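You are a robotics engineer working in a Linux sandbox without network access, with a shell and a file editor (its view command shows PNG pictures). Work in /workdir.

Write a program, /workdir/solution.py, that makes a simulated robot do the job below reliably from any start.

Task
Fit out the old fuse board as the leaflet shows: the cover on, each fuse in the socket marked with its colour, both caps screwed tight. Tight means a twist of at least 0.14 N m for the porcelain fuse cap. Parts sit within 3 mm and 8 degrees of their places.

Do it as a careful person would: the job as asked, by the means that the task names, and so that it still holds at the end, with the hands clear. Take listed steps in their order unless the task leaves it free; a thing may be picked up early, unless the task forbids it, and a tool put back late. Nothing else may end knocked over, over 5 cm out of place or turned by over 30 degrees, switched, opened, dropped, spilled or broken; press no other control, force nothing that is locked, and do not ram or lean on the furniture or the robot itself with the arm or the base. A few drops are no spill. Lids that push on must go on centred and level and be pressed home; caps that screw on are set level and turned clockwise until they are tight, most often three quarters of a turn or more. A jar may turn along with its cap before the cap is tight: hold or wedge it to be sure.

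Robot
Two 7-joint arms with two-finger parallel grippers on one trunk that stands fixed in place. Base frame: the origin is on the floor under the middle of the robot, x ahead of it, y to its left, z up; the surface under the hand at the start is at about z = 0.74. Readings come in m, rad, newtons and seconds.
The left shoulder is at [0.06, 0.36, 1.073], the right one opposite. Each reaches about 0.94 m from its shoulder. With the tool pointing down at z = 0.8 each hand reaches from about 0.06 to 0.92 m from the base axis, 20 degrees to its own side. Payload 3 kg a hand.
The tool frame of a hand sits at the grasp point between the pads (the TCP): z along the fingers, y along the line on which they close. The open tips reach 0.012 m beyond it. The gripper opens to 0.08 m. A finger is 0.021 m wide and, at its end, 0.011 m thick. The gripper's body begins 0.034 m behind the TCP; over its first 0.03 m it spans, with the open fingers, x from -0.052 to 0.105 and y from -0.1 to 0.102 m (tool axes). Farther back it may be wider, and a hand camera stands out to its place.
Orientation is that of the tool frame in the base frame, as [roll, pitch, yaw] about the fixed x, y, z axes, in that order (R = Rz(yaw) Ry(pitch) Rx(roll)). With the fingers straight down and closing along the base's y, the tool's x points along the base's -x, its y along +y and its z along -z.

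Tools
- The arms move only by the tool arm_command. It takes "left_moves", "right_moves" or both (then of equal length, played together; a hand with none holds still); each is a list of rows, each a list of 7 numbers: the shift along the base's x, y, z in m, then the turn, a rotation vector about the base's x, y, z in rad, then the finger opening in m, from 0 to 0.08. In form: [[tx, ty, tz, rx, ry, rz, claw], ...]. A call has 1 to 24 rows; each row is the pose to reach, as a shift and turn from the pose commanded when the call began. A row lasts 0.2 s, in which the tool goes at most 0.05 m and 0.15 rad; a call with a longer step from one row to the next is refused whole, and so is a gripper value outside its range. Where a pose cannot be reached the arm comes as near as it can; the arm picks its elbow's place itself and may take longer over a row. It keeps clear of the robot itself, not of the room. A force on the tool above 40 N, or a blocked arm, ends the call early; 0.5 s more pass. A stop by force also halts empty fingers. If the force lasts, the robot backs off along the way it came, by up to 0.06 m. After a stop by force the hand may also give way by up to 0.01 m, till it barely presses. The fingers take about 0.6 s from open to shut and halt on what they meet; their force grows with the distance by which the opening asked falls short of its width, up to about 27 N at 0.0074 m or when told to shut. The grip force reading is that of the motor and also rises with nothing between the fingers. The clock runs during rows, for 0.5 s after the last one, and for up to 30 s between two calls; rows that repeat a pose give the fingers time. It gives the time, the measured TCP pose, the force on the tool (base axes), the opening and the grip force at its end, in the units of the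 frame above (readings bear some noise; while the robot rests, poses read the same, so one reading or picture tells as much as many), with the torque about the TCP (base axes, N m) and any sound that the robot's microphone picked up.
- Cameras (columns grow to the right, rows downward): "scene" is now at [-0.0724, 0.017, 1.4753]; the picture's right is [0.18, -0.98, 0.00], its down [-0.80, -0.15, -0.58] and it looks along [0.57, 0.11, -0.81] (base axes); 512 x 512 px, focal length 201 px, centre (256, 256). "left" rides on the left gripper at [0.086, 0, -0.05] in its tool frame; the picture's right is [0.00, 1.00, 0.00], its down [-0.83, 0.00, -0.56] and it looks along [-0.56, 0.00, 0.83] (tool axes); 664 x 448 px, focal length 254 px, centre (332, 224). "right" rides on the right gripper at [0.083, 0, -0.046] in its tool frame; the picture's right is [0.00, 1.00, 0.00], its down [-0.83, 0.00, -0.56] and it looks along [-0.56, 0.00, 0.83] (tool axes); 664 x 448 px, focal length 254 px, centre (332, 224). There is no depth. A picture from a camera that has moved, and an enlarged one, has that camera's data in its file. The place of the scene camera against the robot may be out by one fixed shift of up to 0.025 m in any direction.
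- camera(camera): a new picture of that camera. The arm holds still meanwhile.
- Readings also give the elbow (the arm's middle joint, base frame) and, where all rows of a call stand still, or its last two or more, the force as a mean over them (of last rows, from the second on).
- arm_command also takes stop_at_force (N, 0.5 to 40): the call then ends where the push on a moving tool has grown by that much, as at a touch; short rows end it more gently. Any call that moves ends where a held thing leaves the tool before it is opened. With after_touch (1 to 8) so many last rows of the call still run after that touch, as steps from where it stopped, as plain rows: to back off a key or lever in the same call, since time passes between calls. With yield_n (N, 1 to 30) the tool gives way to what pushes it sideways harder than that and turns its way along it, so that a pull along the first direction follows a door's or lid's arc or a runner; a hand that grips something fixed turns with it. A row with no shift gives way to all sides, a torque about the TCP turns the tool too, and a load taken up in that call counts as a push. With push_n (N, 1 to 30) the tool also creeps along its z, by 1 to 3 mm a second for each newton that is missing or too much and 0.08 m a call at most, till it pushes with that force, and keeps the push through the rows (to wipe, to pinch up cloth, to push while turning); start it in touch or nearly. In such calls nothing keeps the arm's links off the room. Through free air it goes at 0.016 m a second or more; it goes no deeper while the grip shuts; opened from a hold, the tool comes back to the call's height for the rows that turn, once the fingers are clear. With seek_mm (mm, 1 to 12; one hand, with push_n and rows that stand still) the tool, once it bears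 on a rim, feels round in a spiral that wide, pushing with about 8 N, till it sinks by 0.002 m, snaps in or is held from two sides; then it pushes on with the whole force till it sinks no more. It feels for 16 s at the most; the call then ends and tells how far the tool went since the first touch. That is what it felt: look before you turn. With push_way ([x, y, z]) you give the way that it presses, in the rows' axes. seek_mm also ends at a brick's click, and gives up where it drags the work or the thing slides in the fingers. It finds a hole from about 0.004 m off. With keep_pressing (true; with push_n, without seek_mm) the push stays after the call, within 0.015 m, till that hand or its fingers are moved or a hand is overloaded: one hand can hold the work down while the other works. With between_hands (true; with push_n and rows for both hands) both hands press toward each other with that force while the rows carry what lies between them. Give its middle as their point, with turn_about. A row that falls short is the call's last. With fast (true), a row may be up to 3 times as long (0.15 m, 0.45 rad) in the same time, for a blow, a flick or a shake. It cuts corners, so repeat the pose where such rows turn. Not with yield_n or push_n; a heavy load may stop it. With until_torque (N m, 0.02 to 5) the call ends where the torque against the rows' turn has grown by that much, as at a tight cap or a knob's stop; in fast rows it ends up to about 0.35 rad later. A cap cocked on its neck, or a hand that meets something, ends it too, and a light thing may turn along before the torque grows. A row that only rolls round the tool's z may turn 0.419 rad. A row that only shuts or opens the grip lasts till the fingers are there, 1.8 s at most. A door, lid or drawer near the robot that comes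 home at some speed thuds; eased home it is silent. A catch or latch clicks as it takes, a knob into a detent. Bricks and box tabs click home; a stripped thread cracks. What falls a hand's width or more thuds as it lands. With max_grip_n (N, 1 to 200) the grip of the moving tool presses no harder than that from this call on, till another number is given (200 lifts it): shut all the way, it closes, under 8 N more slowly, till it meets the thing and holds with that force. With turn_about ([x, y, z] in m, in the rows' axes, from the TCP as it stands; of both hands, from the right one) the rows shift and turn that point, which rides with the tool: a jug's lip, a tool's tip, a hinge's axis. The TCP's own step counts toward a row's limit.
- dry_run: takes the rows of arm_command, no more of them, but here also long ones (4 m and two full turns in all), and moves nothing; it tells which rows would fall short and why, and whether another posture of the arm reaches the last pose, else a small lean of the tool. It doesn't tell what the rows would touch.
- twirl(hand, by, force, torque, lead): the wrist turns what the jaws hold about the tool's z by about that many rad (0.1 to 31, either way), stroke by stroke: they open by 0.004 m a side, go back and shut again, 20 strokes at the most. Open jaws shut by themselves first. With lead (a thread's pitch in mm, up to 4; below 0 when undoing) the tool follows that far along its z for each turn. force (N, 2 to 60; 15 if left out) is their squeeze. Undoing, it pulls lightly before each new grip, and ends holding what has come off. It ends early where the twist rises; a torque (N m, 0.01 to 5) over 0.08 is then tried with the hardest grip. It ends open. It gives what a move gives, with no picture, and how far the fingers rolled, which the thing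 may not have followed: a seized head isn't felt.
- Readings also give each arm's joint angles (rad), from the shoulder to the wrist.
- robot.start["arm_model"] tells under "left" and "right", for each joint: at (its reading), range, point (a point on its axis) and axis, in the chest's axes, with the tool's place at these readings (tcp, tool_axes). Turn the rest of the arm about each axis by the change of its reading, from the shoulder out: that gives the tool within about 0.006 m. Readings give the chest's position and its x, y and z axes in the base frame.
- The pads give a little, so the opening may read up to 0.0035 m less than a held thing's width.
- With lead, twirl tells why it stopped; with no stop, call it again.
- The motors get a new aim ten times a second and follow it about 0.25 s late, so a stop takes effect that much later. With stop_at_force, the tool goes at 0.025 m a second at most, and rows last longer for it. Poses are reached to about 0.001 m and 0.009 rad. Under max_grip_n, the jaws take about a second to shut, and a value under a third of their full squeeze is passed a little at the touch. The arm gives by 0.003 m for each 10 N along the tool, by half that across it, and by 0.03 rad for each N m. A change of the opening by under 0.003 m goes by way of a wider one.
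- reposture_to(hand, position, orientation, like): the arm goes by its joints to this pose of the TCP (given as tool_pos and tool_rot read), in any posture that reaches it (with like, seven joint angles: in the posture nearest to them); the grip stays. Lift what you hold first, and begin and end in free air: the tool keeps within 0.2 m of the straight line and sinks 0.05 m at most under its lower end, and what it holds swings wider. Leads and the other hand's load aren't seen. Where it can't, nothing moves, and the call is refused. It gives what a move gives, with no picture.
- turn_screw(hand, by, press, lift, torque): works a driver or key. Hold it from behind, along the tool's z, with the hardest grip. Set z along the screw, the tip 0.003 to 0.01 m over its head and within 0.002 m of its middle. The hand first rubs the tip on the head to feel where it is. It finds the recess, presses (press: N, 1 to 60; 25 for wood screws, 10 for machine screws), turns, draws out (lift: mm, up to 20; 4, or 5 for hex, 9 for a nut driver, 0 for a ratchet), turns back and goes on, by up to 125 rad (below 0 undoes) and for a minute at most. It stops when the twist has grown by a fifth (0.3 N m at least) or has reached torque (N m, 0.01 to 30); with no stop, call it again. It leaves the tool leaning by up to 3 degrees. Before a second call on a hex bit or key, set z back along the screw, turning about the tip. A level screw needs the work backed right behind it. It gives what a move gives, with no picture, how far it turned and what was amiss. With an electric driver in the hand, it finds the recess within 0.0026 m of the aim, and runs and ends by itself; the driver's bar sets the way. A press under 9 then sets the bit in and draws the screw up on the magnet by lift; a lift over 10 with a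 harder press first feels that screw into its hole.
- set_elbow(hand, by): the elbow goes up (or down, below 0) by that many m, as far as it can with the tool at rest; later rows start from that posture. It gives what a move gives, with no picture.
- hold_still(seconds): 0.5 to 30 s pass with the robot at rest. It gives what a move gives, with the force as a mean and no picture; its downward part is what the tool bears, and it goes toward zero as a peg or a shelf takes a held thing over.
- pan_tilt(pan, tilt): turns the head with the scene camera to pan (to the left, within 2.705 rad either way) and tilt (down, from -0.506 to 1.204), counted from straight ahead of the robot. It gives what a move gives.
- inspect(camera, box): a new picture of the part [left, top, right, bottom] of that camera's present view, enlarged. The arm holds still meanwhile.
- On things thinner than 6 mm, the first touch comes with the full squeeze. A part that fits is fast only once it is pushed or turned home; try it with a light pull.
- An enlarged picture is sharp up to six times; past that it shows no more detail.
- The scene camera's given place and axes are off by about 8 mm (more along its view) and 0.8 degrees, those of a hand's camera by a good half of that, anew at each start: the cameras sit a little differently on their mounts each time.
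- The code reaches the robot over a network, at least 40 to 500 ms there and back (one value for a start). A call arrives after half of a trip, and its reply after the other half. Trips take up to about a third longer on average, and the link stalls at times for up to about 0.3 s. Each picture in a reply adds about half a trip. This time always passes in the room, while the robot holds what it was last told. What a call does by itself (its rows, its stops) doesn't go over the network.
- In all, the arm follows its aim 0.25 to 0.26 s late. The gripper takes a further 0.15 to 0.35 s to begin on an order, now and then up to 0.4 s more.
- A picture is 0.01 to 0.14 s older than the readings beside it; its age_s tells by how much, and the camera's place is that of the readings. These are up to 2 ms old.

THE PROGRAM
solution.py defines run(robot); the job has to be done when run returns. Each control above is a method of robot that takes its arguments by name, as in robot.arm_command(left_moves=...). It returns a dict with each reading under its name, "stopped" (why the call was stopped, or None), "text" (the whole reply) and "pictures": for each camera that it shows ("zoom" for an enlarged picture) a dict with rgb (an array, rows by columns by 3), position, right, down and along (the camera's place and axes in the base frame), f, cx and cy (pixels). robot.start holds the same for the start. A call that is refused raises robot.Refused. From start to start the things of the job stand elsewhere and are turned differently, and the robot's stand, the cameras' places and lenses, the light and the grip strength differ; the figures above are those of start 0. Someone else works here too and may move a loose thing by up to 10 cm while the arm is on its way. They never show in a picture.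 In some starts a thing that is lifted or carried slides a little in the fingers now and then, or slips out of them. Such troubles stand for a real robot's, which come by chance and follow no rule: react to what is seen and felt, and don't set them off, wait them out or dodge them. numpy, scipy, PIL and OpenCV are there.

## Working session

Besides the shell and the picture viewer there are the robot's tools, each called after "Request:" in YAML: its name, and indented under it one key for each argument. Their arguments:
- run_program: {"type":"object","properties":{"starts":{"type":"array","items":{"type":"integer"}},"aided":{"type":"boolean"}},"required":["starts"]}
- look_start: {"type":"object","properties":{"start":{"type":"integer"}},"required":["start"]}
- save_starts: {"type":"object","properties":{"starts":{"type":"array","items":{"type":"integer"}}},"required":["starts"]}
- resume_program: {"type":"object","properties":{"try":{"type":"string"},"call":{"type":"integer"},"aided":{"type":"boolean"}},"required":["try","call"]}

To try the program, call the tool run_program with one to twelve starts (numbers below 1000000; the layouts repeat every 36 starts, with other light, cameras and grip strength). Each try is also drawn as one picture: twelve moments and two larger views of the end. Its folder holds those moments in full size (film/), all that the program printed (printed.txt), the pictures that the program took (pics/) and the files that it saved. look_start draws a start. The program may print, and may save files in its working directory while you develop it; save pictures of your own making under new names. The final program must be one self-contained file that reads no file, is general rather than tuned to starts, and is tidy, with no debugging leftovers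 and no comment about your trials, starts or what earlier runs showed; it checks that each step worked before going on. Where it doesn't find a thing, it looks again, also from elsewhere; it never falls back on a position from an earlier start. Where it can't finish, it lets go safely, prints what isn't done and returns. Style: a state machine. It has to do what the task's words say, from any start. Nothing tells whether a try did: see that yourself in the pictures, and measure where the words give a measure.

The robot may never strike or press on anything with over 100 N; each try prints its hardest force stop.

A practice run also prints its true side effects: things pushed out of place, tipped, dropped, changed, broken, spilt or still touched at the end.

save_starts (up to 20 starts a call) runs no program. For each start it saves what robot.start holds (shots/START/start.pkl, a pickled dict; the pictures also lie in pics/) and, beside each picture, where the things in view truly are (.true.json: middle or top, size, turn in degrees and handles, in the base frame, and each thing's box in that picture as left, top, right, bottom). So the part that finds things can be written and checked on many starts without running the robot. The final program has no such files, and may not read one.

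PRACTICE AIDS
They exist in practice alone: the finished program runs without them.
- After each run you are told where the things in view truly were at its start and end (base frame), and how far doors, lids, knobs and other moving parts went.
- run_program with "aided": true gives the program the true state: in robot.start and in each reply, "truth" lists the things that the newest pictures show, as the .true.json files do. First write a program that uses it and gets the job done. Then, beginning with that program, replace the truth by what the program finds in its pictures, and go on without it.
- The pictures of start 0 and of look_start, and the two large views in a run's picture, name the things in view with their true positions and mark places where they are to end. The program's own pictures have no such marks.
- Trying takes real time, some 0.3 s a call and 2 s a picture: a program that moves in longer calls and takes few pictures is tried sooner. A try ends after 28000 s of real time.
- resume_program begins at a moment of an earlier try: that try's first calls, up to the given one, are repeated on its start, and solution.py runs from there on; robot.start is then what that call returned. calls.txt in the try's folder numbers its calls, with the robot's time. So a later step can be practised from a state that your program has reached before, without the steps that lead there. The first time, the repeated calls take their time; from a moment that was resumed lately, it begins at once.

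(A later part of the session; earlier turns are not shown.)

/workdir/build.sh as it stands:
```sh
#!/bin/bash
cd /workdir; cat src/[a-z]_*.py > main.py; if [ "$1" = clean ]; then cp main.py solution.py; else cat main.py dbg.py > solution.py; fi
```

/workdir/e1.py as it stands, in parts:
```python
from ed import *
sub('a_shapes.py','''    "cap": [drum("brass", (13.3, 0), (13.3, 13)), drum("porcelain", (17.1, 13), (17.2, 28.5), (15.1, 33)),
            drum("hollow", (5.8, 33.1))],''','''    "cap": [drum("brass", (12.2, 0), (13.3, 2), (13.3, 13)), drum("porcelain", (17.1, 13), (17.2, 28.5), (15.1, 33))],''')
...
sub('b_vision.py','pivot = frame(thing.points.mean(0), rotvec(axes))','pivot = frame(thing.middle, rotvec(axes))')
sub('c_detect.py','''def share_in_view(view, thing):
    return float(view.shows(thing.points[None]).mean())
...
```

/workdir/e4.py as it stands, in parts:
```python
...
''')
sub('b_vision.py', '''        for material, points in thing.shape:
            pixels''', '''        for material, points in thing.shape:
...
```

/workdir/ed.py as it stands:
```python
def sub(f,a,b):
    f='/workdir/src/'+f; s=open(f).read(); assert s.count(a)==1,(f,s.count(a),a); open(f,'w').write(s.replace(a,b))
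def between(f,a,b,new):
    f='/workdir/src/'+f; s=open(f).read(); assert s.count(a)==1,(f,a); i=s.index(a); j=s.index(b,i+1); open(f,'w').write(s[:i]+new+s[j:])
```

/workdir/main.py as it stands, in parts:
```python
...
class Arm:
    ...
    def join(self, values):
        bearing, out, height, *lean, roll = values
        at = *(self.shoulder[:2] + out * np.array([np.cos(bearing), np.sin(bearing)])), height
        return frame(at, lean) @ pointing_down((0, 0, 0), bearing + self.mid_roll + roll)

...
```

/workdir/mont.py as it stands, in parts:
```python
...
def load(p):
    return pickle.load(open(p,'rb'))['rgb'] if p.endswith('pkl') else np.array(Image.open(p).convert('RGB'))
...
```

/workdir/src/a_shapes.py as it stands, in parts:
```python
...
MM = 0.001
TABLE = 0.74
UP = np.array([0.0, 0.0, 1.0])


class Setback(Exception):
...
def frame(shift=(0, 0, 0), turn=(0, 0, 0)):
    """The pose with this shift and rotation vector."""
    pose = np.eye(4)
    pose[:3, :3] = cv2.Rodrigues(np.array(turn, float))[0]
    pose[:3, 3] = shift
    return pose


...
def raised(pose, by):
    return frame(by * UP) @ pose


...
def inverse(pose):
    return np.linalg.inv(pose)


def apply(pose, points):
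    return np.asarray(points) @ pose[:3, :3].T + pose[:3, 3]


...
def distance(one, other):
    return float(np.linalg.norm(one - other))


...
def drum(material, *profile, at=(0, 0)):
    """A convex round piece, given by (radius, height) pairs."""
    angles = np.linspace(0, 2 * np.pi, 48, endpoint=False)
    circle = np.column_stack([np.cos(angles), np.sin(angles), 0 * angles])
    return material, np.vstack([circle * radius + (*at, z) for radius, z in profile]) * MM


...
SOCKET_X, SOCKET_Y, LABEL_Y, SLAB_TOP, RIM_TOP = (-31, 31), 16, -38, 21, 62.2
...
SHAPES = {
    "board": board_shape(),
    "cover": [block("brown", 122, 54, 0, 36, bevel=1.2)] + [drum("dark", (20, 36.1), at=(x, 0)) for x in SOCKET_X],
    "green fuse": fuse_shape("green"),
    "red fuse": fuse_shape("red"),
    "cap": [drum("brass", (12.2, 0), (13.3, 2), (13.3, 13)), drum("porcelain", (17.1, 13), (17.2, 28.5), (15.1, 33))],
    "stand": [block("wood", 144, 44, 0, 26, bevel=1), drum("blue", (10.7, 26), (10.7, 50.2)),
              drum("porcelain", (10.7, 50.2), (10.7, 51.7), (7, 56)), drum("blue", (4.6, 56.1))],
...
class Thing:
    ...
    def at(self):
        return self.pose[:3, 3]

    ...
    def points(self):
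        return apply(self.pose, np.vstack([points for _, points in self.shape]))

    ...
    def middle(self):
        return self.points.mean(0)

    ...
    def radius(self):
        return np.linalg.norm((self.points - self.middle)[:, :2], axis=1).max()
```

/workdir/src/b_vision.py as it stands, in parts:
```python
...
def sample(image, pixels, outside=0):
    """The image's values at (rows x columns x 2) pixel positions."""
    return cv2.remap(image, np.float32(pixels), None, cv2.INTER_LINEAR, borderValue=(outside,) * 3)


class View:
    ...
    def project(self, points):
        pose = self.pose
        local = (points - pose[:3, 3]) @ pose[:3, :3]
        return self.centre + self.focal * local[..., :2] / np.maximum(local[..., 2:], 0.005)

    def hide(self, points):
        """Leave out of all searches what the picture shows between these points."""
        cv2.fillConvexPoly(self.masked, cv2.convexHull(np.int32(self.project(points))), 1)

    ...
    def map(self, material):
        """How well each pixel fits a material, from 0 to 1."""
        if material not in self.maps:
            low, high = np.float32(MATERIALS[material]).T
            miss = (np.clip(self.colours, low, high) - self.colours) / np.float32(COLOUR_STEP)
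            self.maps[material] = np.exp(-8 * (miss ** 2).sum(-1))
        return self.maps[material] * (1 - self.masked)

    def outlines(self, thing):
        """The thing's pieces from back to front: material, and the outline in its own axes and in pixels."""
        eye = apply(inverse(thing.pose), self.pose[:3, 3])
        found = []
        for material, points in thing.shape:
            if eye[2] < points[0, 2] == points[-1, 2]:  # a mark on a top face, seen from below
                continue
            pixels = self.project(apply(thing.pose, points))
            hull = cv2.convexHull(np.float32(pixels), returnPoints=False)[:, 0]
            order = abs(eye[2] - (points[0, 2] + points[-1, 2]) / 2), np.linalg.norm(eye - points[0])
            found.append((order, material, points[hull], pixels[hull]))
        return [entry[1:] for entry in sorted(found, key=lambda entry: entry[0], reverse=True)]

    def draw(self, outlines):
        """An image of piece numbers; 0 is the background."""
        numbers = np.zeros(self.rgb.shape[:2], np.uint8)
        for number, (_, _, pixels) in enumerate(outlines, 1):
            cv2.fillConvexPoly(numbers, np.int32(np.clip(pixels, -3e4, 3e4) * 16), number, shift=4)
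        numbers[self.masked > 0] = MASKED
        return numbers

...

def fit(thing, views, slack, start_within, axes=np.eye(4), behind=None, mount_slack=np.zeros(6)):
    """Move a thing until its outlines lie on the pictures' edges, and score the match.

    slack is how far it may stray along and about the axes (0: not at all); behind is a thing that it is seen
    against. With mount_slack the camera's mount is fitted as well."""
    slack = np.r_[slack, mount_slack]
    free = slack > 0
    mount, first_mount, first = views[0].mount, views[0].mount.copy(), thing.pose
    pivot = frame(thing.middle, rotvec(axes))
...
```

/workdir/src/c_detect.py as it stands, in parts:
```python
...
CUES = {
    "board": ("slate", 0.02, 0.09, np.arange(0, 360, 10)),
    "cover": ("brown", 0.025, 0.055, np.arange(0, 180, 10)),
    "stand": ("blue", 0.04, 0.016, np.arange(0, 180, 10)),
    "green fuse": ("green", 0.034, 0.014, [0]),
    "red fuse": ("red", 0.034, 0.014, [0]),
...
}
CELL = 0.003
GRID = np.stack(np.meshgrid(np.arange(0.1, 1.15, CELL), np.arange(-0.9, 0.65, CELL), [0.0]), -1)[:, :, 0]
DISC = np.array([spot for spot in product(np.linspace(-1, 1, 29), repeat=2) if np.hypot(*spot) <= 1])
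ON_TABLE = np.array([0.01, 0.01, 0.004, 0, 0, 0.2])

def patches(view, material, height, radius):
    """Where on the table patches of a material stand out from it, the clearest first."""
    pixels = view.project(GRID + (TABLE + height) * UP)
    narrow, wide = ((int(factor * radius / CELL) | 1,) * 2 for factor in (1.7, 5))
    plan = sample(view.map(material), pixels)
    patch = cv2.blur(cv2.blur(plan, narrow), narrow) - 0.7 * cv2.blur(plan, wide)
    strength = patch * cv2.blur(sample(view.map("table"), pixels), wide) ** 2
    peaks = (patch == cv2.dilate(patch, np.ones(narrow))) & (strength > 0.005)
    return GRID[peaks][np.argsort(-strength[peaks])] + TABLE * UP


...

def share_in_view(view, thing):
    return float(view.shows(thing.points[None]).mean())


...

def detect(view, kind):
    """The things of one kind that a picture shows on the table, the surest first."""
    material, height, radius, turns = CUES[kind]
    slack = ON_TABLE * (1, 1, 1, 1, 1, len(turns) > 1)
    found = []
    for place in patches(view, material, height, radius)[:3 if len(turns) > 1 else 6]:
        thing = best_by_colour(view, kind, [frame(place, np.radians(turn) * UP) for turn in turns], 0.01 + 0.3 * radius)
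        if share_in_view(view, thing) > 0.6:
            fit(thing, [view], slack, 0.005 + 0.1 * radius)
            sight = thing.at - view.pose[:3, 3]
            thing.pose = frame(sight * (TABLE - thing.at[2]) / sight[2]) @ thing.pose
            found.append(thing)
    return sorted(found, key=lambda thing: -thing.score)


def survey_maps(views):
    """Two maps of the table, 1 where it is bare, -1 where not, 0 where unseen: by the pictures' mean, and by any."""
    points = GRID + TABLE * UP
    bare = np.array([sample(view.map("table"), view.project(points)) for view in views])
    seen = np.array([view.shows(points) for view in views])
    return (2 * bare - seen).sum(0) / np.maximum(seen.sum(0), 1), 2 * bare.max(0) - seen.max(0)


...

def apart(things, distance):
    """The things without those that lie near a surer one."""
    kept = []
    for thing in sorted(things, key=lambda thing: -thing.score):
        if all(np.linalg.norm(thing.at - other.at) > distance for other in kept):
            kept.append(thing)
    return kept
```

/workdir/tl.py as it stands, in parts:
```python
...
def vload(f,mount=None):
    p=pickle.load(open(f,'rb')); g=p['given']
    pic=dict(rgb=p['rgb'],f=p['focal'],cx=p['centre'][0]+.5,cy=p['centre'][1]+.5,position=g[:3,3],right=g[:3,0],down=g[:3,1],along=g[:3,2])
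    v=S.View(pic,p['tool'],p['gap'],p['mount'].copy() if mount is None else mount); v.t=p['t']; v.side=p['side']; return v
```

```bash
cd /workdir && head -c 1500 runs/028_start3/out.txt; echo; tail -n +2 runs/028_start3/out.txt | sed -e 's/dry run.*moved[.:] *//' | cut -c1-210 | head -70
```

```text
{'stopped': None, 'text': 'every row is in reach', 'every row is in reach': '', 'truth': [{'name': 'slate fuse board', 'centre': [0.567, -0.161, 0.771], 'size': [0.2, 0.13, 0.063], 'yaw': 143.0, 'tilt': 0, 'foot_top_z': [0.74, 0.803]}, {'name': 'two-hole fuse cover', 'centre': [0.529, -0.355, 0.758], 'size': [0.122, 0.054, 0.036], 'yaw': -40.0, 'tilt': 0, 'foot_top_z': [0.74, 0.776]}, {'name': 'red bottle fuse', 'centre': [0.511, 0.035, 0.765], 'size': [0.022, 0.022, 0.05], 'yaw': 173.0, 'tilt': 0, 'foot_top_z': [0.74, 0.79]}, {'name': 'green bottle fuse', 'centre': [0.402, -0.145, 0.765], 'size': [0.022, 0.022, 0.05], 'yaw': 102.0, 'tilt': 0, 'foot_top_z': [0.74, 0.79]}, {'name': 'porcelain fuse cap', 'centre': [0.625, 0.163, 0.756], 'size': [0.034, 0.034, 0.033], 'yaw': -15.0, 'tilt': 0, 'foot_top_z': [0.74, 0.773]}, {'name': 'porcelain fuse cap', 'centre': [0.398, -0.235, 0.756], 'size': [0.034, 0.034, 0.033], 'yaw': 150.0, 'tilt': 0, 'foot_top_z': [0.74, 0.773]}, {'name': 'blue bottle fuse', 'centre': [0.48, 0.145, 0.771], 'size': [0.022, 0.022, 0.05], 'yaw': 90.0, 'tilt': 0, 'foot_top_z': [0.746, 0.796]}, {'name': 'wooden fuse stand', 'centre': [0.48, 0.145, 0.753], 'size': [0.144, 0.044, 0.026], 'yaw': -90.0, 'tilt': 0, 'foot_top_z': [0.74, 0.766]}]}
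(0.38, -0.1) 1.17
   roll -2.5 model -0.336 -0.076: every row is in reach
   roll -2.0 model -0.249 -0.111: every row is in reach
   roll -1.5 model -0.178 -0.139: every row is in reach
   roll -1.0 model -0.139 -0.155: eve
(0.38, -0.1) 1.17
   roll -2.5 model -0.336 -0.076: every row is in reach
   roll -2.0 model -0.249 -0.111: every row is in reach
   roll -1.5 model -0.178 -0.139: every row is in reach
   roll -1.0 model -0.139 -0.155: every row is in reach
   roll -0.5 model -0.142 -0.153: right hand would fall short: row 8, 9, 10, 11, 12 (row 8: the arm would meet the other arm; short by 0.009 m and 0.07 rad; another posture of the arm reaches the last pose)
   roll 0.0 model -0.187 -0.136: right hand would fall short: row 6, 7, 8, 9, 10, 11, 12 (row 6: the arm would meet the other arm; short by 0.016 m and 0.105 rad; another posture of the arm reaches the last pos
   roll 0.5 model -0.261 -0.106: every row is in reach
   roll 1.0 model -0.349 -0.071: every row is in reach
   roll 1.5 model -0.426 -0.040: every row is in reach
   roll 2.0 model -0.452 -0.030: every row is in reach
   roll 2.5 model -0.444 -0.033: right hand would fall short: row 11, 12 (row 11: joint 2, 5 at its end (1 is at the shoulder); short by 0.011 m and 0.192 rad; another posture of the arm reaches the last pose)
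(0.38, -0.1) -0.75
   roll -2.5 model -0.332 -0.077: every row is in reach
   roll -2.0 model -0.397 -0.051: every row is in reach
   roll -1.5 model -0.444 -0.033: every row is in reach
   roll -1.0 model -0.451 -0.030: every row is in reach
   roll -0.5 model -0.452 -0.030: every row is in reach
   roll 0.0 model -0.439 -0.035: every row is in reach
   roll 0.5 model -0.389 -0.055: every row is in reach
   roll 1.0 model -0.323 -0.081: every row is in reach
   roll 1.5 model -0.265 -0.104: every row is in reach
   roll 2.0 model -0.228 -0.119: every row is in reach
   roll 2.5 model -0.222 -0.122: every row is in reach
(0.45, -0.6) 1.17
   roll -2.5 model -0.298 -0.091: every row is in reach
   roll -2.0 model -0.208 -0.127: every row is in reach
   roll -1.5 model -0.135 -0.156: every row is in reach
   roll -1.0 model -0.094 -0.173: every row is in reach
   roll -0.5 model -0.098 -0.171: every row is in reach
   roll 0.0 model -0.144 -0.153: every row is in reach
   roll 0.5 model -0.221 -0.122: every row is in reach
   roll 1.0 model -0.311 -0.086: every row is in reach
   roll 1.5 model -0.387 -0.055: every row is in reach
   roll 2.0 model -0.412 -0.046: every row is in reach
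   roll 2.5 model -0.402 -0.050: right hand would fall short: row 11, 12 (row 11: joint 2, 5 at its end (1 is at the shoulder); short by 0.01 m and 0.175 rad; another posture of the arm reaches the last pose)
(0.45, -0.6) -0.75
   roll -2.5 model -0.290 -0.094: every row is in reach
   roll -2.0 model -0.356 -0.068: every row is in reach
   roll -1.5 model -0.402 -0.049: every row is in reach
   roll -1.0 model -0.412 -0.045: every row is in reach
   roll -0.5 model -0.413 -0.045: every row is in reach
   roll 0.0 model -0.398 -0.051: every row is in reach
   roll 0.5 model -0.347 -0.072: every row is in reach
   roll 1.0 model -0.280 -0.098: every row is in reach
   roll 1.5 model -0.221 -0.122: every row is in reach
   roll 2.0 model -0.183 -0.137: every row is in reach
   roll 2.5 model -0.176 -0.140: every row is in reach
(0.55, -0.15) 1.17
   roll -2.5 model -0.232 -0.117: every row is in reach
   roll -2.0 model -0.140 -0.154: every row is in reach
   roll -1.5 model -0.064 -0.185: every row is in reach
   roll -1.0 model -0.020 -0.202: every row is in reach
   roll -0.5 model -0.024 -0.201: every row is in reach
   roll 0.0 model -0.073 -0.181: right hand would fall short: row 11 (row 11: the arm would meet the other arm; short by 0.015 m and 0.105 rad; another posture of the arm reaches the last pose)
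   roll 0.5 model -0.153 -0.149: right hand would fall short: row 8, 9, 10, 11, 12 (row 8: the arm would meet the other arm; short by 0.004 m and 0.035 rad; another posture of the arm reaches the last pose)
   roll 1.0 model -0.245 -0.112: every row is in reach
   roll 1.5 model -0.321 -0.082: every row is in reach
   roll 2.0 model -0.345 -0.072: every row is in reach
   roll 2.5 model -0.334 -0.077: right hand would fall short: row 11, 12 (row 11: joint 2, 5 at its end (1 is at the shoulder); short by 0.006 m and 0.087 rad; no clear posture reaches the last pose from here; 
(0.55, -0.15) -0.75
   roll -2.5 model -0.219 -0.123: every row is in reach
   roll -2.0 model -0.285 -0.096: every row is in reach
   roll -1.5 model -0.332 -0.077: every row is in reach
   roll -1.0 model -0.346 -0.072: every row is in reach
   roll -0.5 model -0.346 -0.072: every row is in reach
   roll 0.0 model -0.328 -0.079: every row is in reach
   roll 0.5 model -0.276 -0.100: every row is in reach
   roll 1.0 model -0.209 -0.127: every row is in reach
   roll 1.5 model -0.148 -0.151: every row is in reach
```

```bash
cd /workdir && tail -n +2 runs/028_start3/out.txt | tail -n +70 | grep -v "every row is in reach" | cut -c1-190
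```

```text
(0.65, -0.03) 1.17
   roll -1.5 model 0.074 -0.240: right hand would fall short: row 8, 9, 10, 11, 12 (row 8: the arm is stretched; short by 0.014 m and 0.175 rad; no clear posture reaches the last pose from h
   roll -1.0 model 0.121 -0.259: right hand would fall short: row 6, 7, 8, 9, 10, 11, 12 (row 6: the arm is stretched; short by 0.009 m and 0.087 rad; no clear posture reaches the last pose 
   roll -0.5 model 0.117 -0.257: right hand would fall short: row 6, 7, 8, 9, 10, 11, 12 (row 6: the arm is stretched; short by 0.007 m and 0.052 rad; no clear posture reaches the last pose 
   roll 0.0 model 0.064 -0.236: right hand would fall short: row 6, 7, 8, 9, 10, 11, 12 (row 6: the arm would meet the other arm; short by 0.014 m and 0.105 rad; no clear posture reaches the
   roll 0.5 model -0.021 -0.202: right hand would fall short: row 6, 7, 8, 9, 10, 11, 12 (row 6: the arm would meet the other arm; short by 0.008 m and 0.052 rad; no clear posture reaches th
   roll 1.0 model -0.115 -0.164: right hand would fall short: row 6, 7, 8, 9, 10, 11, 12 (row 6: the arm would meet the other arm; short by 0.004 m and 0.035 rad; another posture of the arm 
   roll 2.5 model -0.203 -0.129: right hand would fall short: row 12 (row 12: joint 2, 5 at its end (1 is at the shoulder); short by 0.048 m and 0.017 rad; no clear posture reaches the last 
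(0.65, -0.03) -0.75
   roll -2.5 model -0.081 -0.178: right hand would fall short: row 9, 10, 11, 12 (row 9: the arm would meet the other arm; short by 0.014 m and 0.227 rad; no clear posture reaches the last p
   roll -2.0 model -0.148 -0.151: right hand would fall short: row 9, 10, 11, 12 (row 9: the arm would meet the other arm; short by 0.014 m and 0.192 rad; no clear posture reaches the last p
   roll 2.0 model 0.033 -0.224: right hand would fall short: row 10, 11, 12 (row 10: the arm is stretched; short by 0.012 m and 0.175 rad; no clear posture reaches the last pose from here; i
   roll 2.5 model 0.041 -0.227: right hand would fall short: row 9, 10, 11, 12 (row 9: the arm is stretched; short by 0.006 m and 0.105 rad; no clear posture reaches the last pose from here;
(0.73, -0.12) 1.17
   roll -2.0 model 0.026 -0.221: right hand would fall short: row 11, 12 (row 11: the arm is stretched; short by 0.014 m and 0.209 rad; no clear posture reaches the last pose from here; it d
   roll -1.5 model 0.109 -0.254: right hand would fall short: row 5, 6, 7, 8, 9, 10, 11, 12 (row 5: the arm is stretched; short by 0.005 m and 0.052 rad; no clear posture reaches the last po
   roll -1.0 model 0.156 -0.273: right hand would fall short: row 4, 5, 6, 7, 8, 9, 10, 11, 12 (row 4: the arm is stretched; short by 0.008 m and 0.07 rad; no clear posture reaches the last 
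   roll -0.5 model 0.152 -0.271: right hand would fall short: row 4, 5, 6, 7, 8, 9, 10, 11, 12 (row 4: the arm is stretched; short by 0.007 m and 0.052 rad; no clear posture reaches the last
   roll 0.0 model 0.099 -0.250: right hand would fall short: row 6, 7, 8, 9, 10, 11, 12 (row 6: the arm is stretched; short by 0.013 m and 0.087 rad; no clear posture reaches the last pose f
   roll 0.5 model 0.013 -0.216: right hand would fall short: row 9, 10, 11, 12 (row 9: the arm would meet the other arm; short by 0.015 m and 0.122 rad; no clear posture reaches the last pos
   roll 2.5 model -0.170 -0.142: right hand would fall short: row 12 (row 12: joint 2, 5 at its end (1 is at the shoulder); short by 0.036 m and 0.017 rad; another posture of the arm reaches
(0.73, -0.12) -0.75
   roll 1.5 model 0.027 -0.221: right hand would fall short: row 10, 11, 12 (row 10: the arm is stretched; short by 0.011 m and 0.105 rad; no clear posture reaches the last pose from here; i
   roll 2.0 model 0.069 -0.238: right hand would fall short: row 7, 8, 9, 10, 11, 12 (row 7: the arm is stretched; short by 0.011 m and 0.157 rad; no clear posture reaches the last pose from
   roll 2.5 model 0.077 -0.241: right hand would fall short: row 7, 8, 9, 10, 11, 12 (row 7: the arm is stretched; short by 0.016 m and 0.262 rad; no clear posture reaches the last pose from
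```

```bash
cd /workdir && grep -n -E "^[0-9]|!!|plan|loose|leafl" runs/027_start11/log.txt | sed -n 3,40p | cut -c1-420
```

```text
21:   loose: [('cover', [0.403, -0.424], 1.0), ('cap', [0.572, -0.243], 1.0), ('stand', [0.381, 0.045], 0.97), ('cap', [0.51, 0.126], 0.84), ('green fuse', [0.497, 0.0], 0.8), ('red fuse', [0.54, 0.001], 0.71), ('stand', [0.38, 0.02], 0.51), ('cap', [0.552, 0.022], 0.46), ('cap', [0.378, -0.698], 0.44)]
22:   leaflets: [([0.73, -0.174], 4), ([0.803, -0.792], -82)] ('green', 'red') [-1.364 -2.751 -7.843 -1.054  2.92   6.283]
24:27.1 CHOOSE [('cover', None)]
25:   plan: cost 0.67 right pick [-0.184  0.349  0.759  0.     0.    -0.     1.23 ] gripcost 0.00 spot None
26:27.1 APPROACH [('cover', None)]
31:   loose: [('stand', [0.381, 0.045], 0.97), ('cover', [0.404, -0.423], 0.85), ('cap', [0.51, 0.126], 0.84), ('cap', [0.573, -0.243], 0.83), ('green fuse', [0.497, 0.0], 0.8), ('red fuse', [0.54, 0.001], 0.71), ('stand', [0.38, 0.02], 0.51), ('cap', [0.552, 0.022], 0.46), ('cap', [0.378, -0.698], 0.44)]
32:31.2 GRASP [('cover', None)]
40:40.4 CARRY [('cover', None)]
51:44.1 INSERT [('cover', None)]
62:61.2 CHECK [('cover', None)]
73:66.2 NEXT_STEP [('cover', None)]
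74:66.2 CHOOSE [('green fuse', 'green')]
75:   plan: cost 0.56 right pick [ 0.689  0.567  0.776  0.    -0.     0.    -0.951] gripcost 0.00 spot None
76:66.2 APPROACH [('green fuse', 'green')]
81:   loose: [('stand', [0.38, 0.045], 0.97), ('cap', [0.508, 0.127], 0.93), ('red fuse', [0.539, 0.001], 0.87), ('green fuse', [0.496, 0.001], 0.86), ('cap', [0.573, -0.243], 0.83), ('stand', [0.38, 0.02], 0.51), ('cap', [0.552, 0.022], 0.46), ('cap', [0.378, -0.698], 0.44)]
82:73.8 GRASP [('green fuse', 'green')]
92:84.3 CARRY [('green fuse', 'green')]
93:  !! Setback('the green fuse is not in the fingers')
104:95.8 CHOOSE [('red fuse', 'red')]
105:   plan: cost 0.92 right pick [ 0.645  0.6    0.776  0.    -0.     0.    -0.383] gripcost 0.00 spot None
106:95.8 APPROACH [('red fuse', 'red')]
111:  !! Setback("something is in the hand's way")
112:101.9 RECOVER [('red fuse', 'red')]
119:   loose: [('stand', [0.379, 0.046], 0.98), ('cap', [0.572, -0.241], 0.96), ('green fuse', [0.496, 0.003], 0.9), ('cap', [0.508, 0.129], 0.86), ('red fuse', [0.539, 0.002], 0.78), ('stand', [0.38, 0.02], 0.51), ('cap', [0.552, 0.022], 0.46), ('cap', [0.378, -0.698], 0.44)]
120:108.8 CHOOSE [('red fuse', 'red')]
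121:  !! Setback('there is no way to take the red fuse where it stands')
122:108.8 RECOVER [('red fuse', 'red')]
127:   loose: [('cap', [0.572, -0.241], 0.96), ('stand', [0.38, 0.045], 0.95), ('red fuse', [0.539, 0.001], 0.88), ('cap', [0.508, 0.127], 0.82), ('green fuse', [0.496, 0.003], 0.8), ('stand', [0.38, 0.02], 0.51), ('cap', [0.552, 0.022], 0.46), ('cap', [0.378, -0.698], 0.44)]
128:123.6 CHOOSE [('red fuse', 'red')]
129:  !! Setback('there is no way to take the red fuse where it stands')
130:123.6 RECOVER [('red fuse', 'red')]
135:   loose: [('cap', [0.572, -0.241], 0.96), ('stand', [0.38, 0.045], 0.94), ('cap', [0.508, 0.127], 0.82), ('green fuse', [0.496, 0.003], 0.8), ('stand', [0.38, 0.02], 0.51), ('cap', [0.552, 0.022], 0.46), ('cap', [0.378, -0.698], 0.44), ('other', [0.539, 0.001], 0.4)]
136:137.4 CHOOSE [('red fuse', 'red')]
137:137.4 SEARCH [('red fuse', 'red')]
141:   loose: [('cap', [0.573, -0.241], 1.0), ('stand', [0.38, 0.045], 0.94), ('red fuse', [0.54, 0.001], 0.88), ('cap', [0.508, 0.127], 0.82), ('green fuse', [0.496, 0.003], 0.82), ('stand', [0.38, 0.02], 0.51), ('cap', [0.552, 0.022], 0.46), ('cap', [0.378, -0.698], 0.44)]
142:139.4 CHOOSE [('red fuse', 'red')]
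143:  !! Setback('there is no way to take the red fuse where it stands')
144:139.4 RECOVER [('red fuse', 'red')]
```

```bash
cd /workdir && cp -r src bak/src_1130 && cat > e6.py <<'EOF'
from ed import *
sub('a_shapes.py', '''    "cap": [drum("brass", (12.2, 0), (13.3, 2), (13.3, 13)), drum("porcelain", (17.1, 13), (17.2, 28.5), (15.1, 33))],
''', '''    "cap": [drum("brass", (12.2, 0), (13.3, 2), (13.3, 13)), drum("porcelain", (17.1, 13), (17.2, 28.5), (15.1, 33)),
            drum("dark", (11, -0.1))],
''')
sub('a_shapes.py', '''        return np.linalg.norm((self.points - self.middle)[:, :2], axis=1).max()
''', '''        return np.linalg.norm((self.points - self.middle)[:, :2], axis=1).max()


def stances(kind):
    """How a part can rest on the origin: upright; a round one also on its side (its head to +x) or on its head."""
    _, radius, length = Thing(kind, UPRIGHT).points.max(0)
    fallen = [frame((-length / 2, 0, radius), (0, np.pi / 2, 0)), frame((0, 0, length), (0, np.pi, 0))]
    return [UPRIGHT] if kind == "cover" else [UPRIGHT, *fallen]
''')
sub('a_shapes.py', 'UP = np.array([0.0, 0.0, 1.0])\n', 'UP = np.array([0.0, 0.0, 1.0])\nUPRIGHT = np.eye(4)\n')
sub('b_vision.py', '''            if eye[2] < points[0, 2] == points[-1, 2]:  # a mark on a top face, seen from below
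                continue
''', '''            level = points[0, 2]
            if level == points[-1, 2] and (eye[2] - level) * level < 0:  # a flat piece on the far face
                continue
''')
sub('b_vision.py', 'axes=np.eye(4)', 'axes=UPRIGHT')
between('c_detect.py', 'def patches(', 'def share_in_view', '''def patches(view, material, height, radius, ground):
    """Where at this height patches of a material stand out from the ground's, the clearest first."""
    pixels = view.project(GRID + height * UP)
    narrow, wide = ((int(factor * radius / CELL) | 1,) * 2 for factor in (1.7, 5))
    plan = sample(view.map(material), pixels)
    patch = cv2.blur(cv2.blur(plan, narrow), narrow) - 0.7 * cv2.blur(plan, wide)
    strength = patch * cv2.blur(sample(view.map(ground), pixels), wide) ** 2
    peaks = (patch == cv2.dilate(patch, np.ones(narrow))) & (strength > 0.005)
    return GRID[peaks][np.argsort(-strength[peaks])]


def best_by_colour(view, kind, poses, spread, ground):
    """Of these poses, each also shifted by up to spread, the one that the picture's colours suit best."""
    nudges = np.array(list(product(np.linspace(-spread, spread, 9), repeat=2))) @ np.eye(2, 3)
    outline = view.project(Thing(kind, poses[0]).points)
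    probes = outline.mean(0) + 1.2 * np.linalg.norm(outline - outline.mean(0), axis=1).max() * DISC
    shifts = view.project(poses[0][:3, 3] + nudges) - view.project(poses[0][:3, 3])
    seen = {name: sample(view.map(name), probes[:, None] + shifts) * (2 if name in ("red", "green") else 1)
            for name in {ground} | {material for material, _ in SHAPES[kind]}}
    matches = []
    for pose in poses:
        outlines = view.outlines(Thing(kind, pose))
        numbers = cv2.remap(view.draw(outlines), np.float32(probes[None]), None, cv2.INTER_NEAREST)[0]
        materials = [ground] + [entry[0] for entry in outlines]
        matches.append(sum(seen[name][numbers == number].sum(0) for number, name in enumerate(materials)))
    pose, nudge = np.unravel_index(np.argmax(matches), np.shape(matches))
    return Thing(kind, frame(nudges[nudge]) @ poses[pose])


''')
between('c_detect.py', 'def detect(', 'def survey_maps', '''def detect(view, kind, stance=UPRIGHT, ground="table"):
    """The things of one kind that a picture shows resting on the table or on the board's slab, the surest first."""
    material, height, radius, turns = CUES[kind]
    places = 3 if len(turns) > 1 else 6
    if abs(stance[2, 2]) < 0.5:
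        turns = np.arange(0, 360, 15)
    stance = raised(stance, LEVELS[ground])
    cue = apply(stance, height * UP)
    slack = ON_TABLE * (1, 1, 1, 1, 1, len(turns) > 1)
    found = []
    for place in patches(view, material, cue[2], radius, ground)[:places]:
        poses = [frame(place, np.radians(turn) * UP) @ frame(cue * (-1, -1, 0)) @ stance for turn in turns]
        thing = best_by_colour(view, kind, poses, 0.01 + 0.3 * radius, ground)
        if share_in_view(view, thing) > 0.6:
            fit(thing, [view], slack, 0.005 + 0.1 * radius)
            sight = thing.at - view.pose[:3, 3]
            thing.pose = frame(sight * (stance[2, 3] - thing.at[2]) / sight[2]) @ thing.pose
            found.append(thing)
    return sorted(found, key=lambda thing: -thing.score)


''')
sub('c_detect.py', 'CELL = 0.003\n', 'LEVELS = {"table": TABLE, "slate": TABLE + SLAB_TOP * MM}\nCELL = 0.003\n')
between('c_detect.py', 'def apart(', '        kept.append', '''def apart(things, gap):
    """The things without those that lie near a surer one."""
    kept = []
    for thing in sorted(things, key=lambda thing: -thing.score):
        if all(distance(thing.middle[:2], other.middle[:2]) > gap for other in kept):
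    ''')
EOF
python3 e6.py && ./build.sh && tail -12 src/c_detect.py && cat > t15.py <<'EOF'
# fallen detection on the saved drop views
import sys,time
from tl import *
T={'027_start1':([16,17,18,21,22,23,34,35,36,39,40,41],{'red fuse':[(0.581,0.031,21)],'green fuse':[(0.661,0.075,16)],'cap':[(0.488,-0.016,34),(0.73,0.024,39)]}),
'027_start3':([23,24,25,28,29,30,33,34,35],{'red fuse':[(0.543,0.037,23)],'cap':[(0.583,-0.061,28),(0.523,-0.234,33)]}),
'027_start8':([26,27,28,31,32,33],{'cap':[(0.489,-0.025,26),(0.467,-0.409,31)]}),
'027_start12':([23,24,25,28,29,30,33,34,35],{'red fuse':[(0.419,0.084,23)],'cap':[(0.558,-0.207,28),(0.633,-0.002,33)]}),
'027_start14':([27,28,29,34,35,36],{'cap':[(0.546,-0.116,27),(0.428,-0.113,34)]})}
for run,(vs,tr) in T.items():
    for n in vs:
        v=vload(f'runs/{run}/v{n:03d}.pkl'); p=pickle.load(open(f'runs/{run}/v{n:03d}.pkl','rb'))
        kind=p['step'][0][0]
        b=S.Thing('board',p['board'][0],shape=p['board'][1]); v.hide(b.points[b.points[:,2]>0.79].tolist()+(b.points[b.points[:,2]>0.79]*(1,1,0)+(0,0,0.761)).tolist() and np.vstack([b.points[b.points[:,2]>0.79],b.points[b.points[:,2]>0.79]*(1,1,0)+(0,0,0.761)]))
        t0=time.time(); out=[]
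        for si,st in enumerate(S.stances(kind)):
            for g in S.LEVELS:
                for th in S.detect(v,kind,st,g):
                    loc=S.apply(S.inverse(b.pose),th.middle); on=abs(loc[0])<0.1 and abs(loc[1])<0.065
                    if on!=(g=='slate') or th.score<0.35: continue
                    d=min(np.hypot(th.middle[0]-x,th.middle[1]-y) for x,y,_ in tr[kind])
                    out.append((th.score,'%s%s %.2f %s'%('ULC'[si],g[0],th.score,'d%.0f'%(d*1000) if d<0.05 else '(%.2f %.2f)'%tuple(th.middle[:2]))))
        print(run[4:],n,kind,'%.1fs'%(time.time()-t0),' | '.join(s for _,s in sorted(out,reverse=True)[:8]))
EOF
python3 t15.py
```

```text
        found += [Thing("leaflet", frame(foot + TABLE * UP, angle * UP) @ frame((0.0965, 0, 0)), value)
                  for foot, value in zip(points[peaks], score[peaks])]
    return apart([leaflet for leaflet in found if all(bare_share(view, leaflet, 0.9) < 0.2 for view in views)], 0.4)


def apart(things, gap):
    """The things without those that lie near a surer one."""
    kept = []
    for thing in sorted(things, key=lambda thing: -thing.score):
        if all(distance(thing.middle[:2], other.middle[:2]) > gap for other in kept):
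            kept.append(thing)
    return kept
start1 16 green fuse 1.1s Lt 0.83 d34 | Cs 0.64 (0.58 -0.01) | Lt 0.55 (0.92 0.16) | Ct 0.50 (0.91 0.15) | Ct 0.49 (1.09 0.64) | Ut 0.40 (1.06 0.60) | Lt 0.36 (0.82 0.29) | Ct 0.35 (0.82 0.29)
start1 17 green fuse 1.1s Ct 0.60 (0.89 0.16) | Ls 0.46 (0.60 -0.01) | Lt 0.46 (0.89 0.16) | Us 0.44 (0.60 -0.03) | Lt 0.42 (0.75 0.31) | Ut 0.37 (0.88 0.14) | Ls 0.36 (0.59 0.00) | Cs 0.35 (0.60 -0.01)
start1 18 green fuse 1.0s Lt 0.98 d33 | Ct 0.60 (0.92 0.14) | Lt 0.57 (0.93 0.14) | Us 0.47 (0.57 0.01) | Ls 0.43 (0.58 0.01) | Ut 0.35 (0.89 0.13)
start1 21 red fuse 0.6s Ls 0.95 d7 | Cs 0.71 d6 | Ls 0.60 (0.59 -0.07) | Us 0.48 d14 | Ct 0.43 (1.12 0.61) | Cs 0.42 (0.59 -0.07)
start1 22 red fuse 0.6s Ls 0.81 d9 | Us 0.53 (0.60 -0.09) | Ls 0.46 (0.60 -0.07) | Cs 0.43 (0.60 -0.07) | Cs 0.37 d2 | Us 0.36 d13
start1 23 red fuse 0.6s Cs 0.88 d7 | Us 0.64 d11 | Ls 0.62 (0.59 -0.06) | Us 0.58 (0.58 -0.06) | Cs 0.53 (0.59 -0.06) | Ls 0.48 d5
start1 34 cap 0.8s Ut 1.00 (0.43 0.00) | Lt 0.68 (0.99 -0.44) | Lt 0.65 (0.44 -0.01) | Ut 0.51 (0.98 -0.42) | Ct 0.46 (0.43 -0.00) | Lt 0.38 (0.99 -0.44) | Ls 0.35 (0.58 0.02)
start1 35 cap 0.7s Ut 1.00 (0.43 0.00) | Lt 0.50 (0.99 -0.45) | Ut 0.49 (0.98 -0.43) | Lt 0.47 (0.44 0.01) | Ct 0.44 (0.43 0.01) | Ct 0.38 (1.00 -0.45)
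start1 36 cap 0.9s Ut 0.96 (0.43 0.00) | Ct 0.79 d2 | Lt 0.75 (1.00 -0.44) | Lt 0.74 (0.43 -0.01) | Ut 0.53 (0.98 -0.42) | Lt 0.47 (1.00 -0.43) | Cs 0.43 (0.58 0.04) | Ct 0.38 (0.43 -0.01)
start1 39 cap 0.8s Ut 1.00 d1 | Lt 0.72 (0.99 -0.43) | Lt 0.70 d12 | Ut 0.64 (0.97 -0.42) | Ut 0.64 (0.97 -0.42) | Ls 0.47 (0.58 0.03) | Lt 0.41 (0.99 -0.43) | Ct 0.38 d10
start1 40 cap 0.9s Ut 0.89 d1 | Lt 0.88 d12 | Lt 0.58 (0.99 -0.44) | Lt 0.58 (0.99 -0.44) | Ut 0.47 (0.97 -0.44)
start1 41 cap 1.0s Ut 0.95 d2 | Ct 0.88 d2 | Lt 0.83 (1.00 -0.43) | Ut 0.57 (0.98 -0.42) | Lt 0.50 d10 | Cs 0.45 (0.58 0.04) | Lt 0.38 d7 | Ct 0.37 d11
start3 23 red fuse 0.6s Lt 0.92 d8 | Ct 0.50 d14
start3 24 red fuse 0.7s Lt 0.76 d7 | Ct 0.58 d7 | Ls 0.43 (0.57 -0.12) | Ut 0.41 d13 | Us 0.40 (0.57 -0.14)
start3 25 red fuse 0.7s Lt 0.90 d7 | Us 0.56 (0.53 -0.11) | Lt 0.52 (0.85 -0.05) | Ct 0.45 d16 | Cs 0.44 (0.54 -0.11)
start3 28 cap 0.8s Ut 0.65 (0.62 0.16)
start3 29 cap 0.9s Ct 0.64 d3 | Ut 0.54 (0.62 0.16)
start3 30 cap 0.9s Ut 0.55 (0.62 0.16) | Lt 0.46 (0.49 -0.62) | Ut 0.45 (0.48 -0.60) | Ut 0.37 (0.54 0.04) | Ct 0.37 (0.48 -0.63)
start3 33 cap 0.9s Ut 0.37 d18
start3 34 cap 0.6s 
start3 35 cap 0.8s Ut 0.65 d1 | Lt 0.53 (0.49 -0.62) | Lt 0.47 d14 | Ut 0.37 (0.41 -0.14) | Ut 0.37 (0.48 -0.60) | Ct 0.35 (0.48 -0.63)
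start8 26 cap 0.8s Ct 0.91 d1 | Ut 0.67 d5 | Lt 0.44 d7 | Ut 0.36 (0.68 -0.42)
start8 27 cap 0.8s Ct 0.92 d1 | Ut 0.77 (0.52 0.13) | Ut 0.74 d3 | Lt 0.44 (0.53 0.14) | Lt 0.36 d5
start8 28 cap 0.8s Ct 1.00 d1 | Ut 0.77 (0.52 0.13) | Ut 0.70 d10 | Lt 0.58 (0.54 0.13) | Lt 0.58 d8
start8 31 cap 0.8s Ct 0.95 d1 | Ut 0.80 d1 | Ut 0.64 d8 | Lt 0.63 d13 | Lt 0.56 d8 | Lt 0.36 (0.35 -0.07)
start8 32 cap 0.8s Ct 0.85 d1 | Ut 0.81 d1 | Ut 0.76 d1 | Lt 0.38 d4
start8 33 cap 0.8s Ct 0.98 d0 | Ut 0.81 d2 | Lt 0.70 d12 | Ut 0.65 d10 | Lt 0.42 d9
start12 23 red fuse 0.6s Lt 0.84 d7 | Us 0.54 (0.47 -0.06) | Ct 0.45 d5 | Cs 0.39 (0.46 -0.05)
start12 24 red fuse 0.7s Lt 0.74 d8 | Ct 0.58 d9 | Ut 0.38 d16
start12 25 red fuse 0.6s Lt 0.85 d8 | Cs 0.55 (0.46 -0.05) | Ct 0.50 d6 | Us 0.47 (0.44 -0.05) | Ls 0.46 (0.47 -0.04)
start12 28 cap 1.0s Ut 0.94 (0.67 -0.15) | Lt 0.83 (0.68 -0.15)
start12 29 cap 0.9s Ut 0.84 (0.66 -0.15) | Lt 0.57 (0.48 0.20) | Lt 0.51 (0.67 -0.15) | Ut 0.41 (0.47 0.18)
start12 30 cap 0.9s Ut 0.82 (0.66 -0.15) | Lt 0.74 (0.68 -0.15) | Lt 0.48 (0.49 -0.62) | Ut 0.37 (0.48 -0.60) | Ct 0.35 (0.68 -0.15)
start12 33 cap 0.8s Lt 0.86 d4 | Ut 0.54 d9 | Lt 0.49 d16 | Ct 0.41 (0.48 0.07)
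start12 34 cap 0.8s Lt 0.81 d4 | Ut 0.47 d4 | Ut 0.39 (0.47 0.19)
start12 35 cap 0.8s Lt 0.95 d3 | Lt 0.69 d4 | Ut 0.54 d11 | Lt 0.50 (0.48 -0.62)
start14 27 cap 0.9s Ut 0.81 (0.59 -0.08) | Lt 0.79 (0.61 -0.08) | Lt 0.78 d4 | Ut 0.69 d1 | Lt 0.46 (0.50 0.14) | Ut 0.42 (0.49 0.13)
start14 28 cap 0.9s Lt 0.89 d5 | Ut 0.71 (0.59 -0.08) | Ut 0.52 d5 | Lt 0.51 (0.49 0.16) | Ut 0.47 (0.48 0.15)
start14 29 cap 1.0s Ut 0.85 (0.59 -0.08) | Lt 0.82 d4 | Ut 0.81 d1 | Lt 0.74 (0.61 -0.08)
start14 34 cap 1.0s Lt 0.85 d4 | Ut 0.82 d14 | Ut 0.72 d1 | Lt 0.52 d28
start14 35 cap 0.7s Lt 0.78 d4 | Ut 0.65 d26 | Ut 0.46 d6 | Ut 0.45 (0.49 0.16)
start14 36 cap 0.7s Ut 0.91 d16 | Lt 0.87 d4 | Ut 0.78 d1 | Lt 0.43 d30
```

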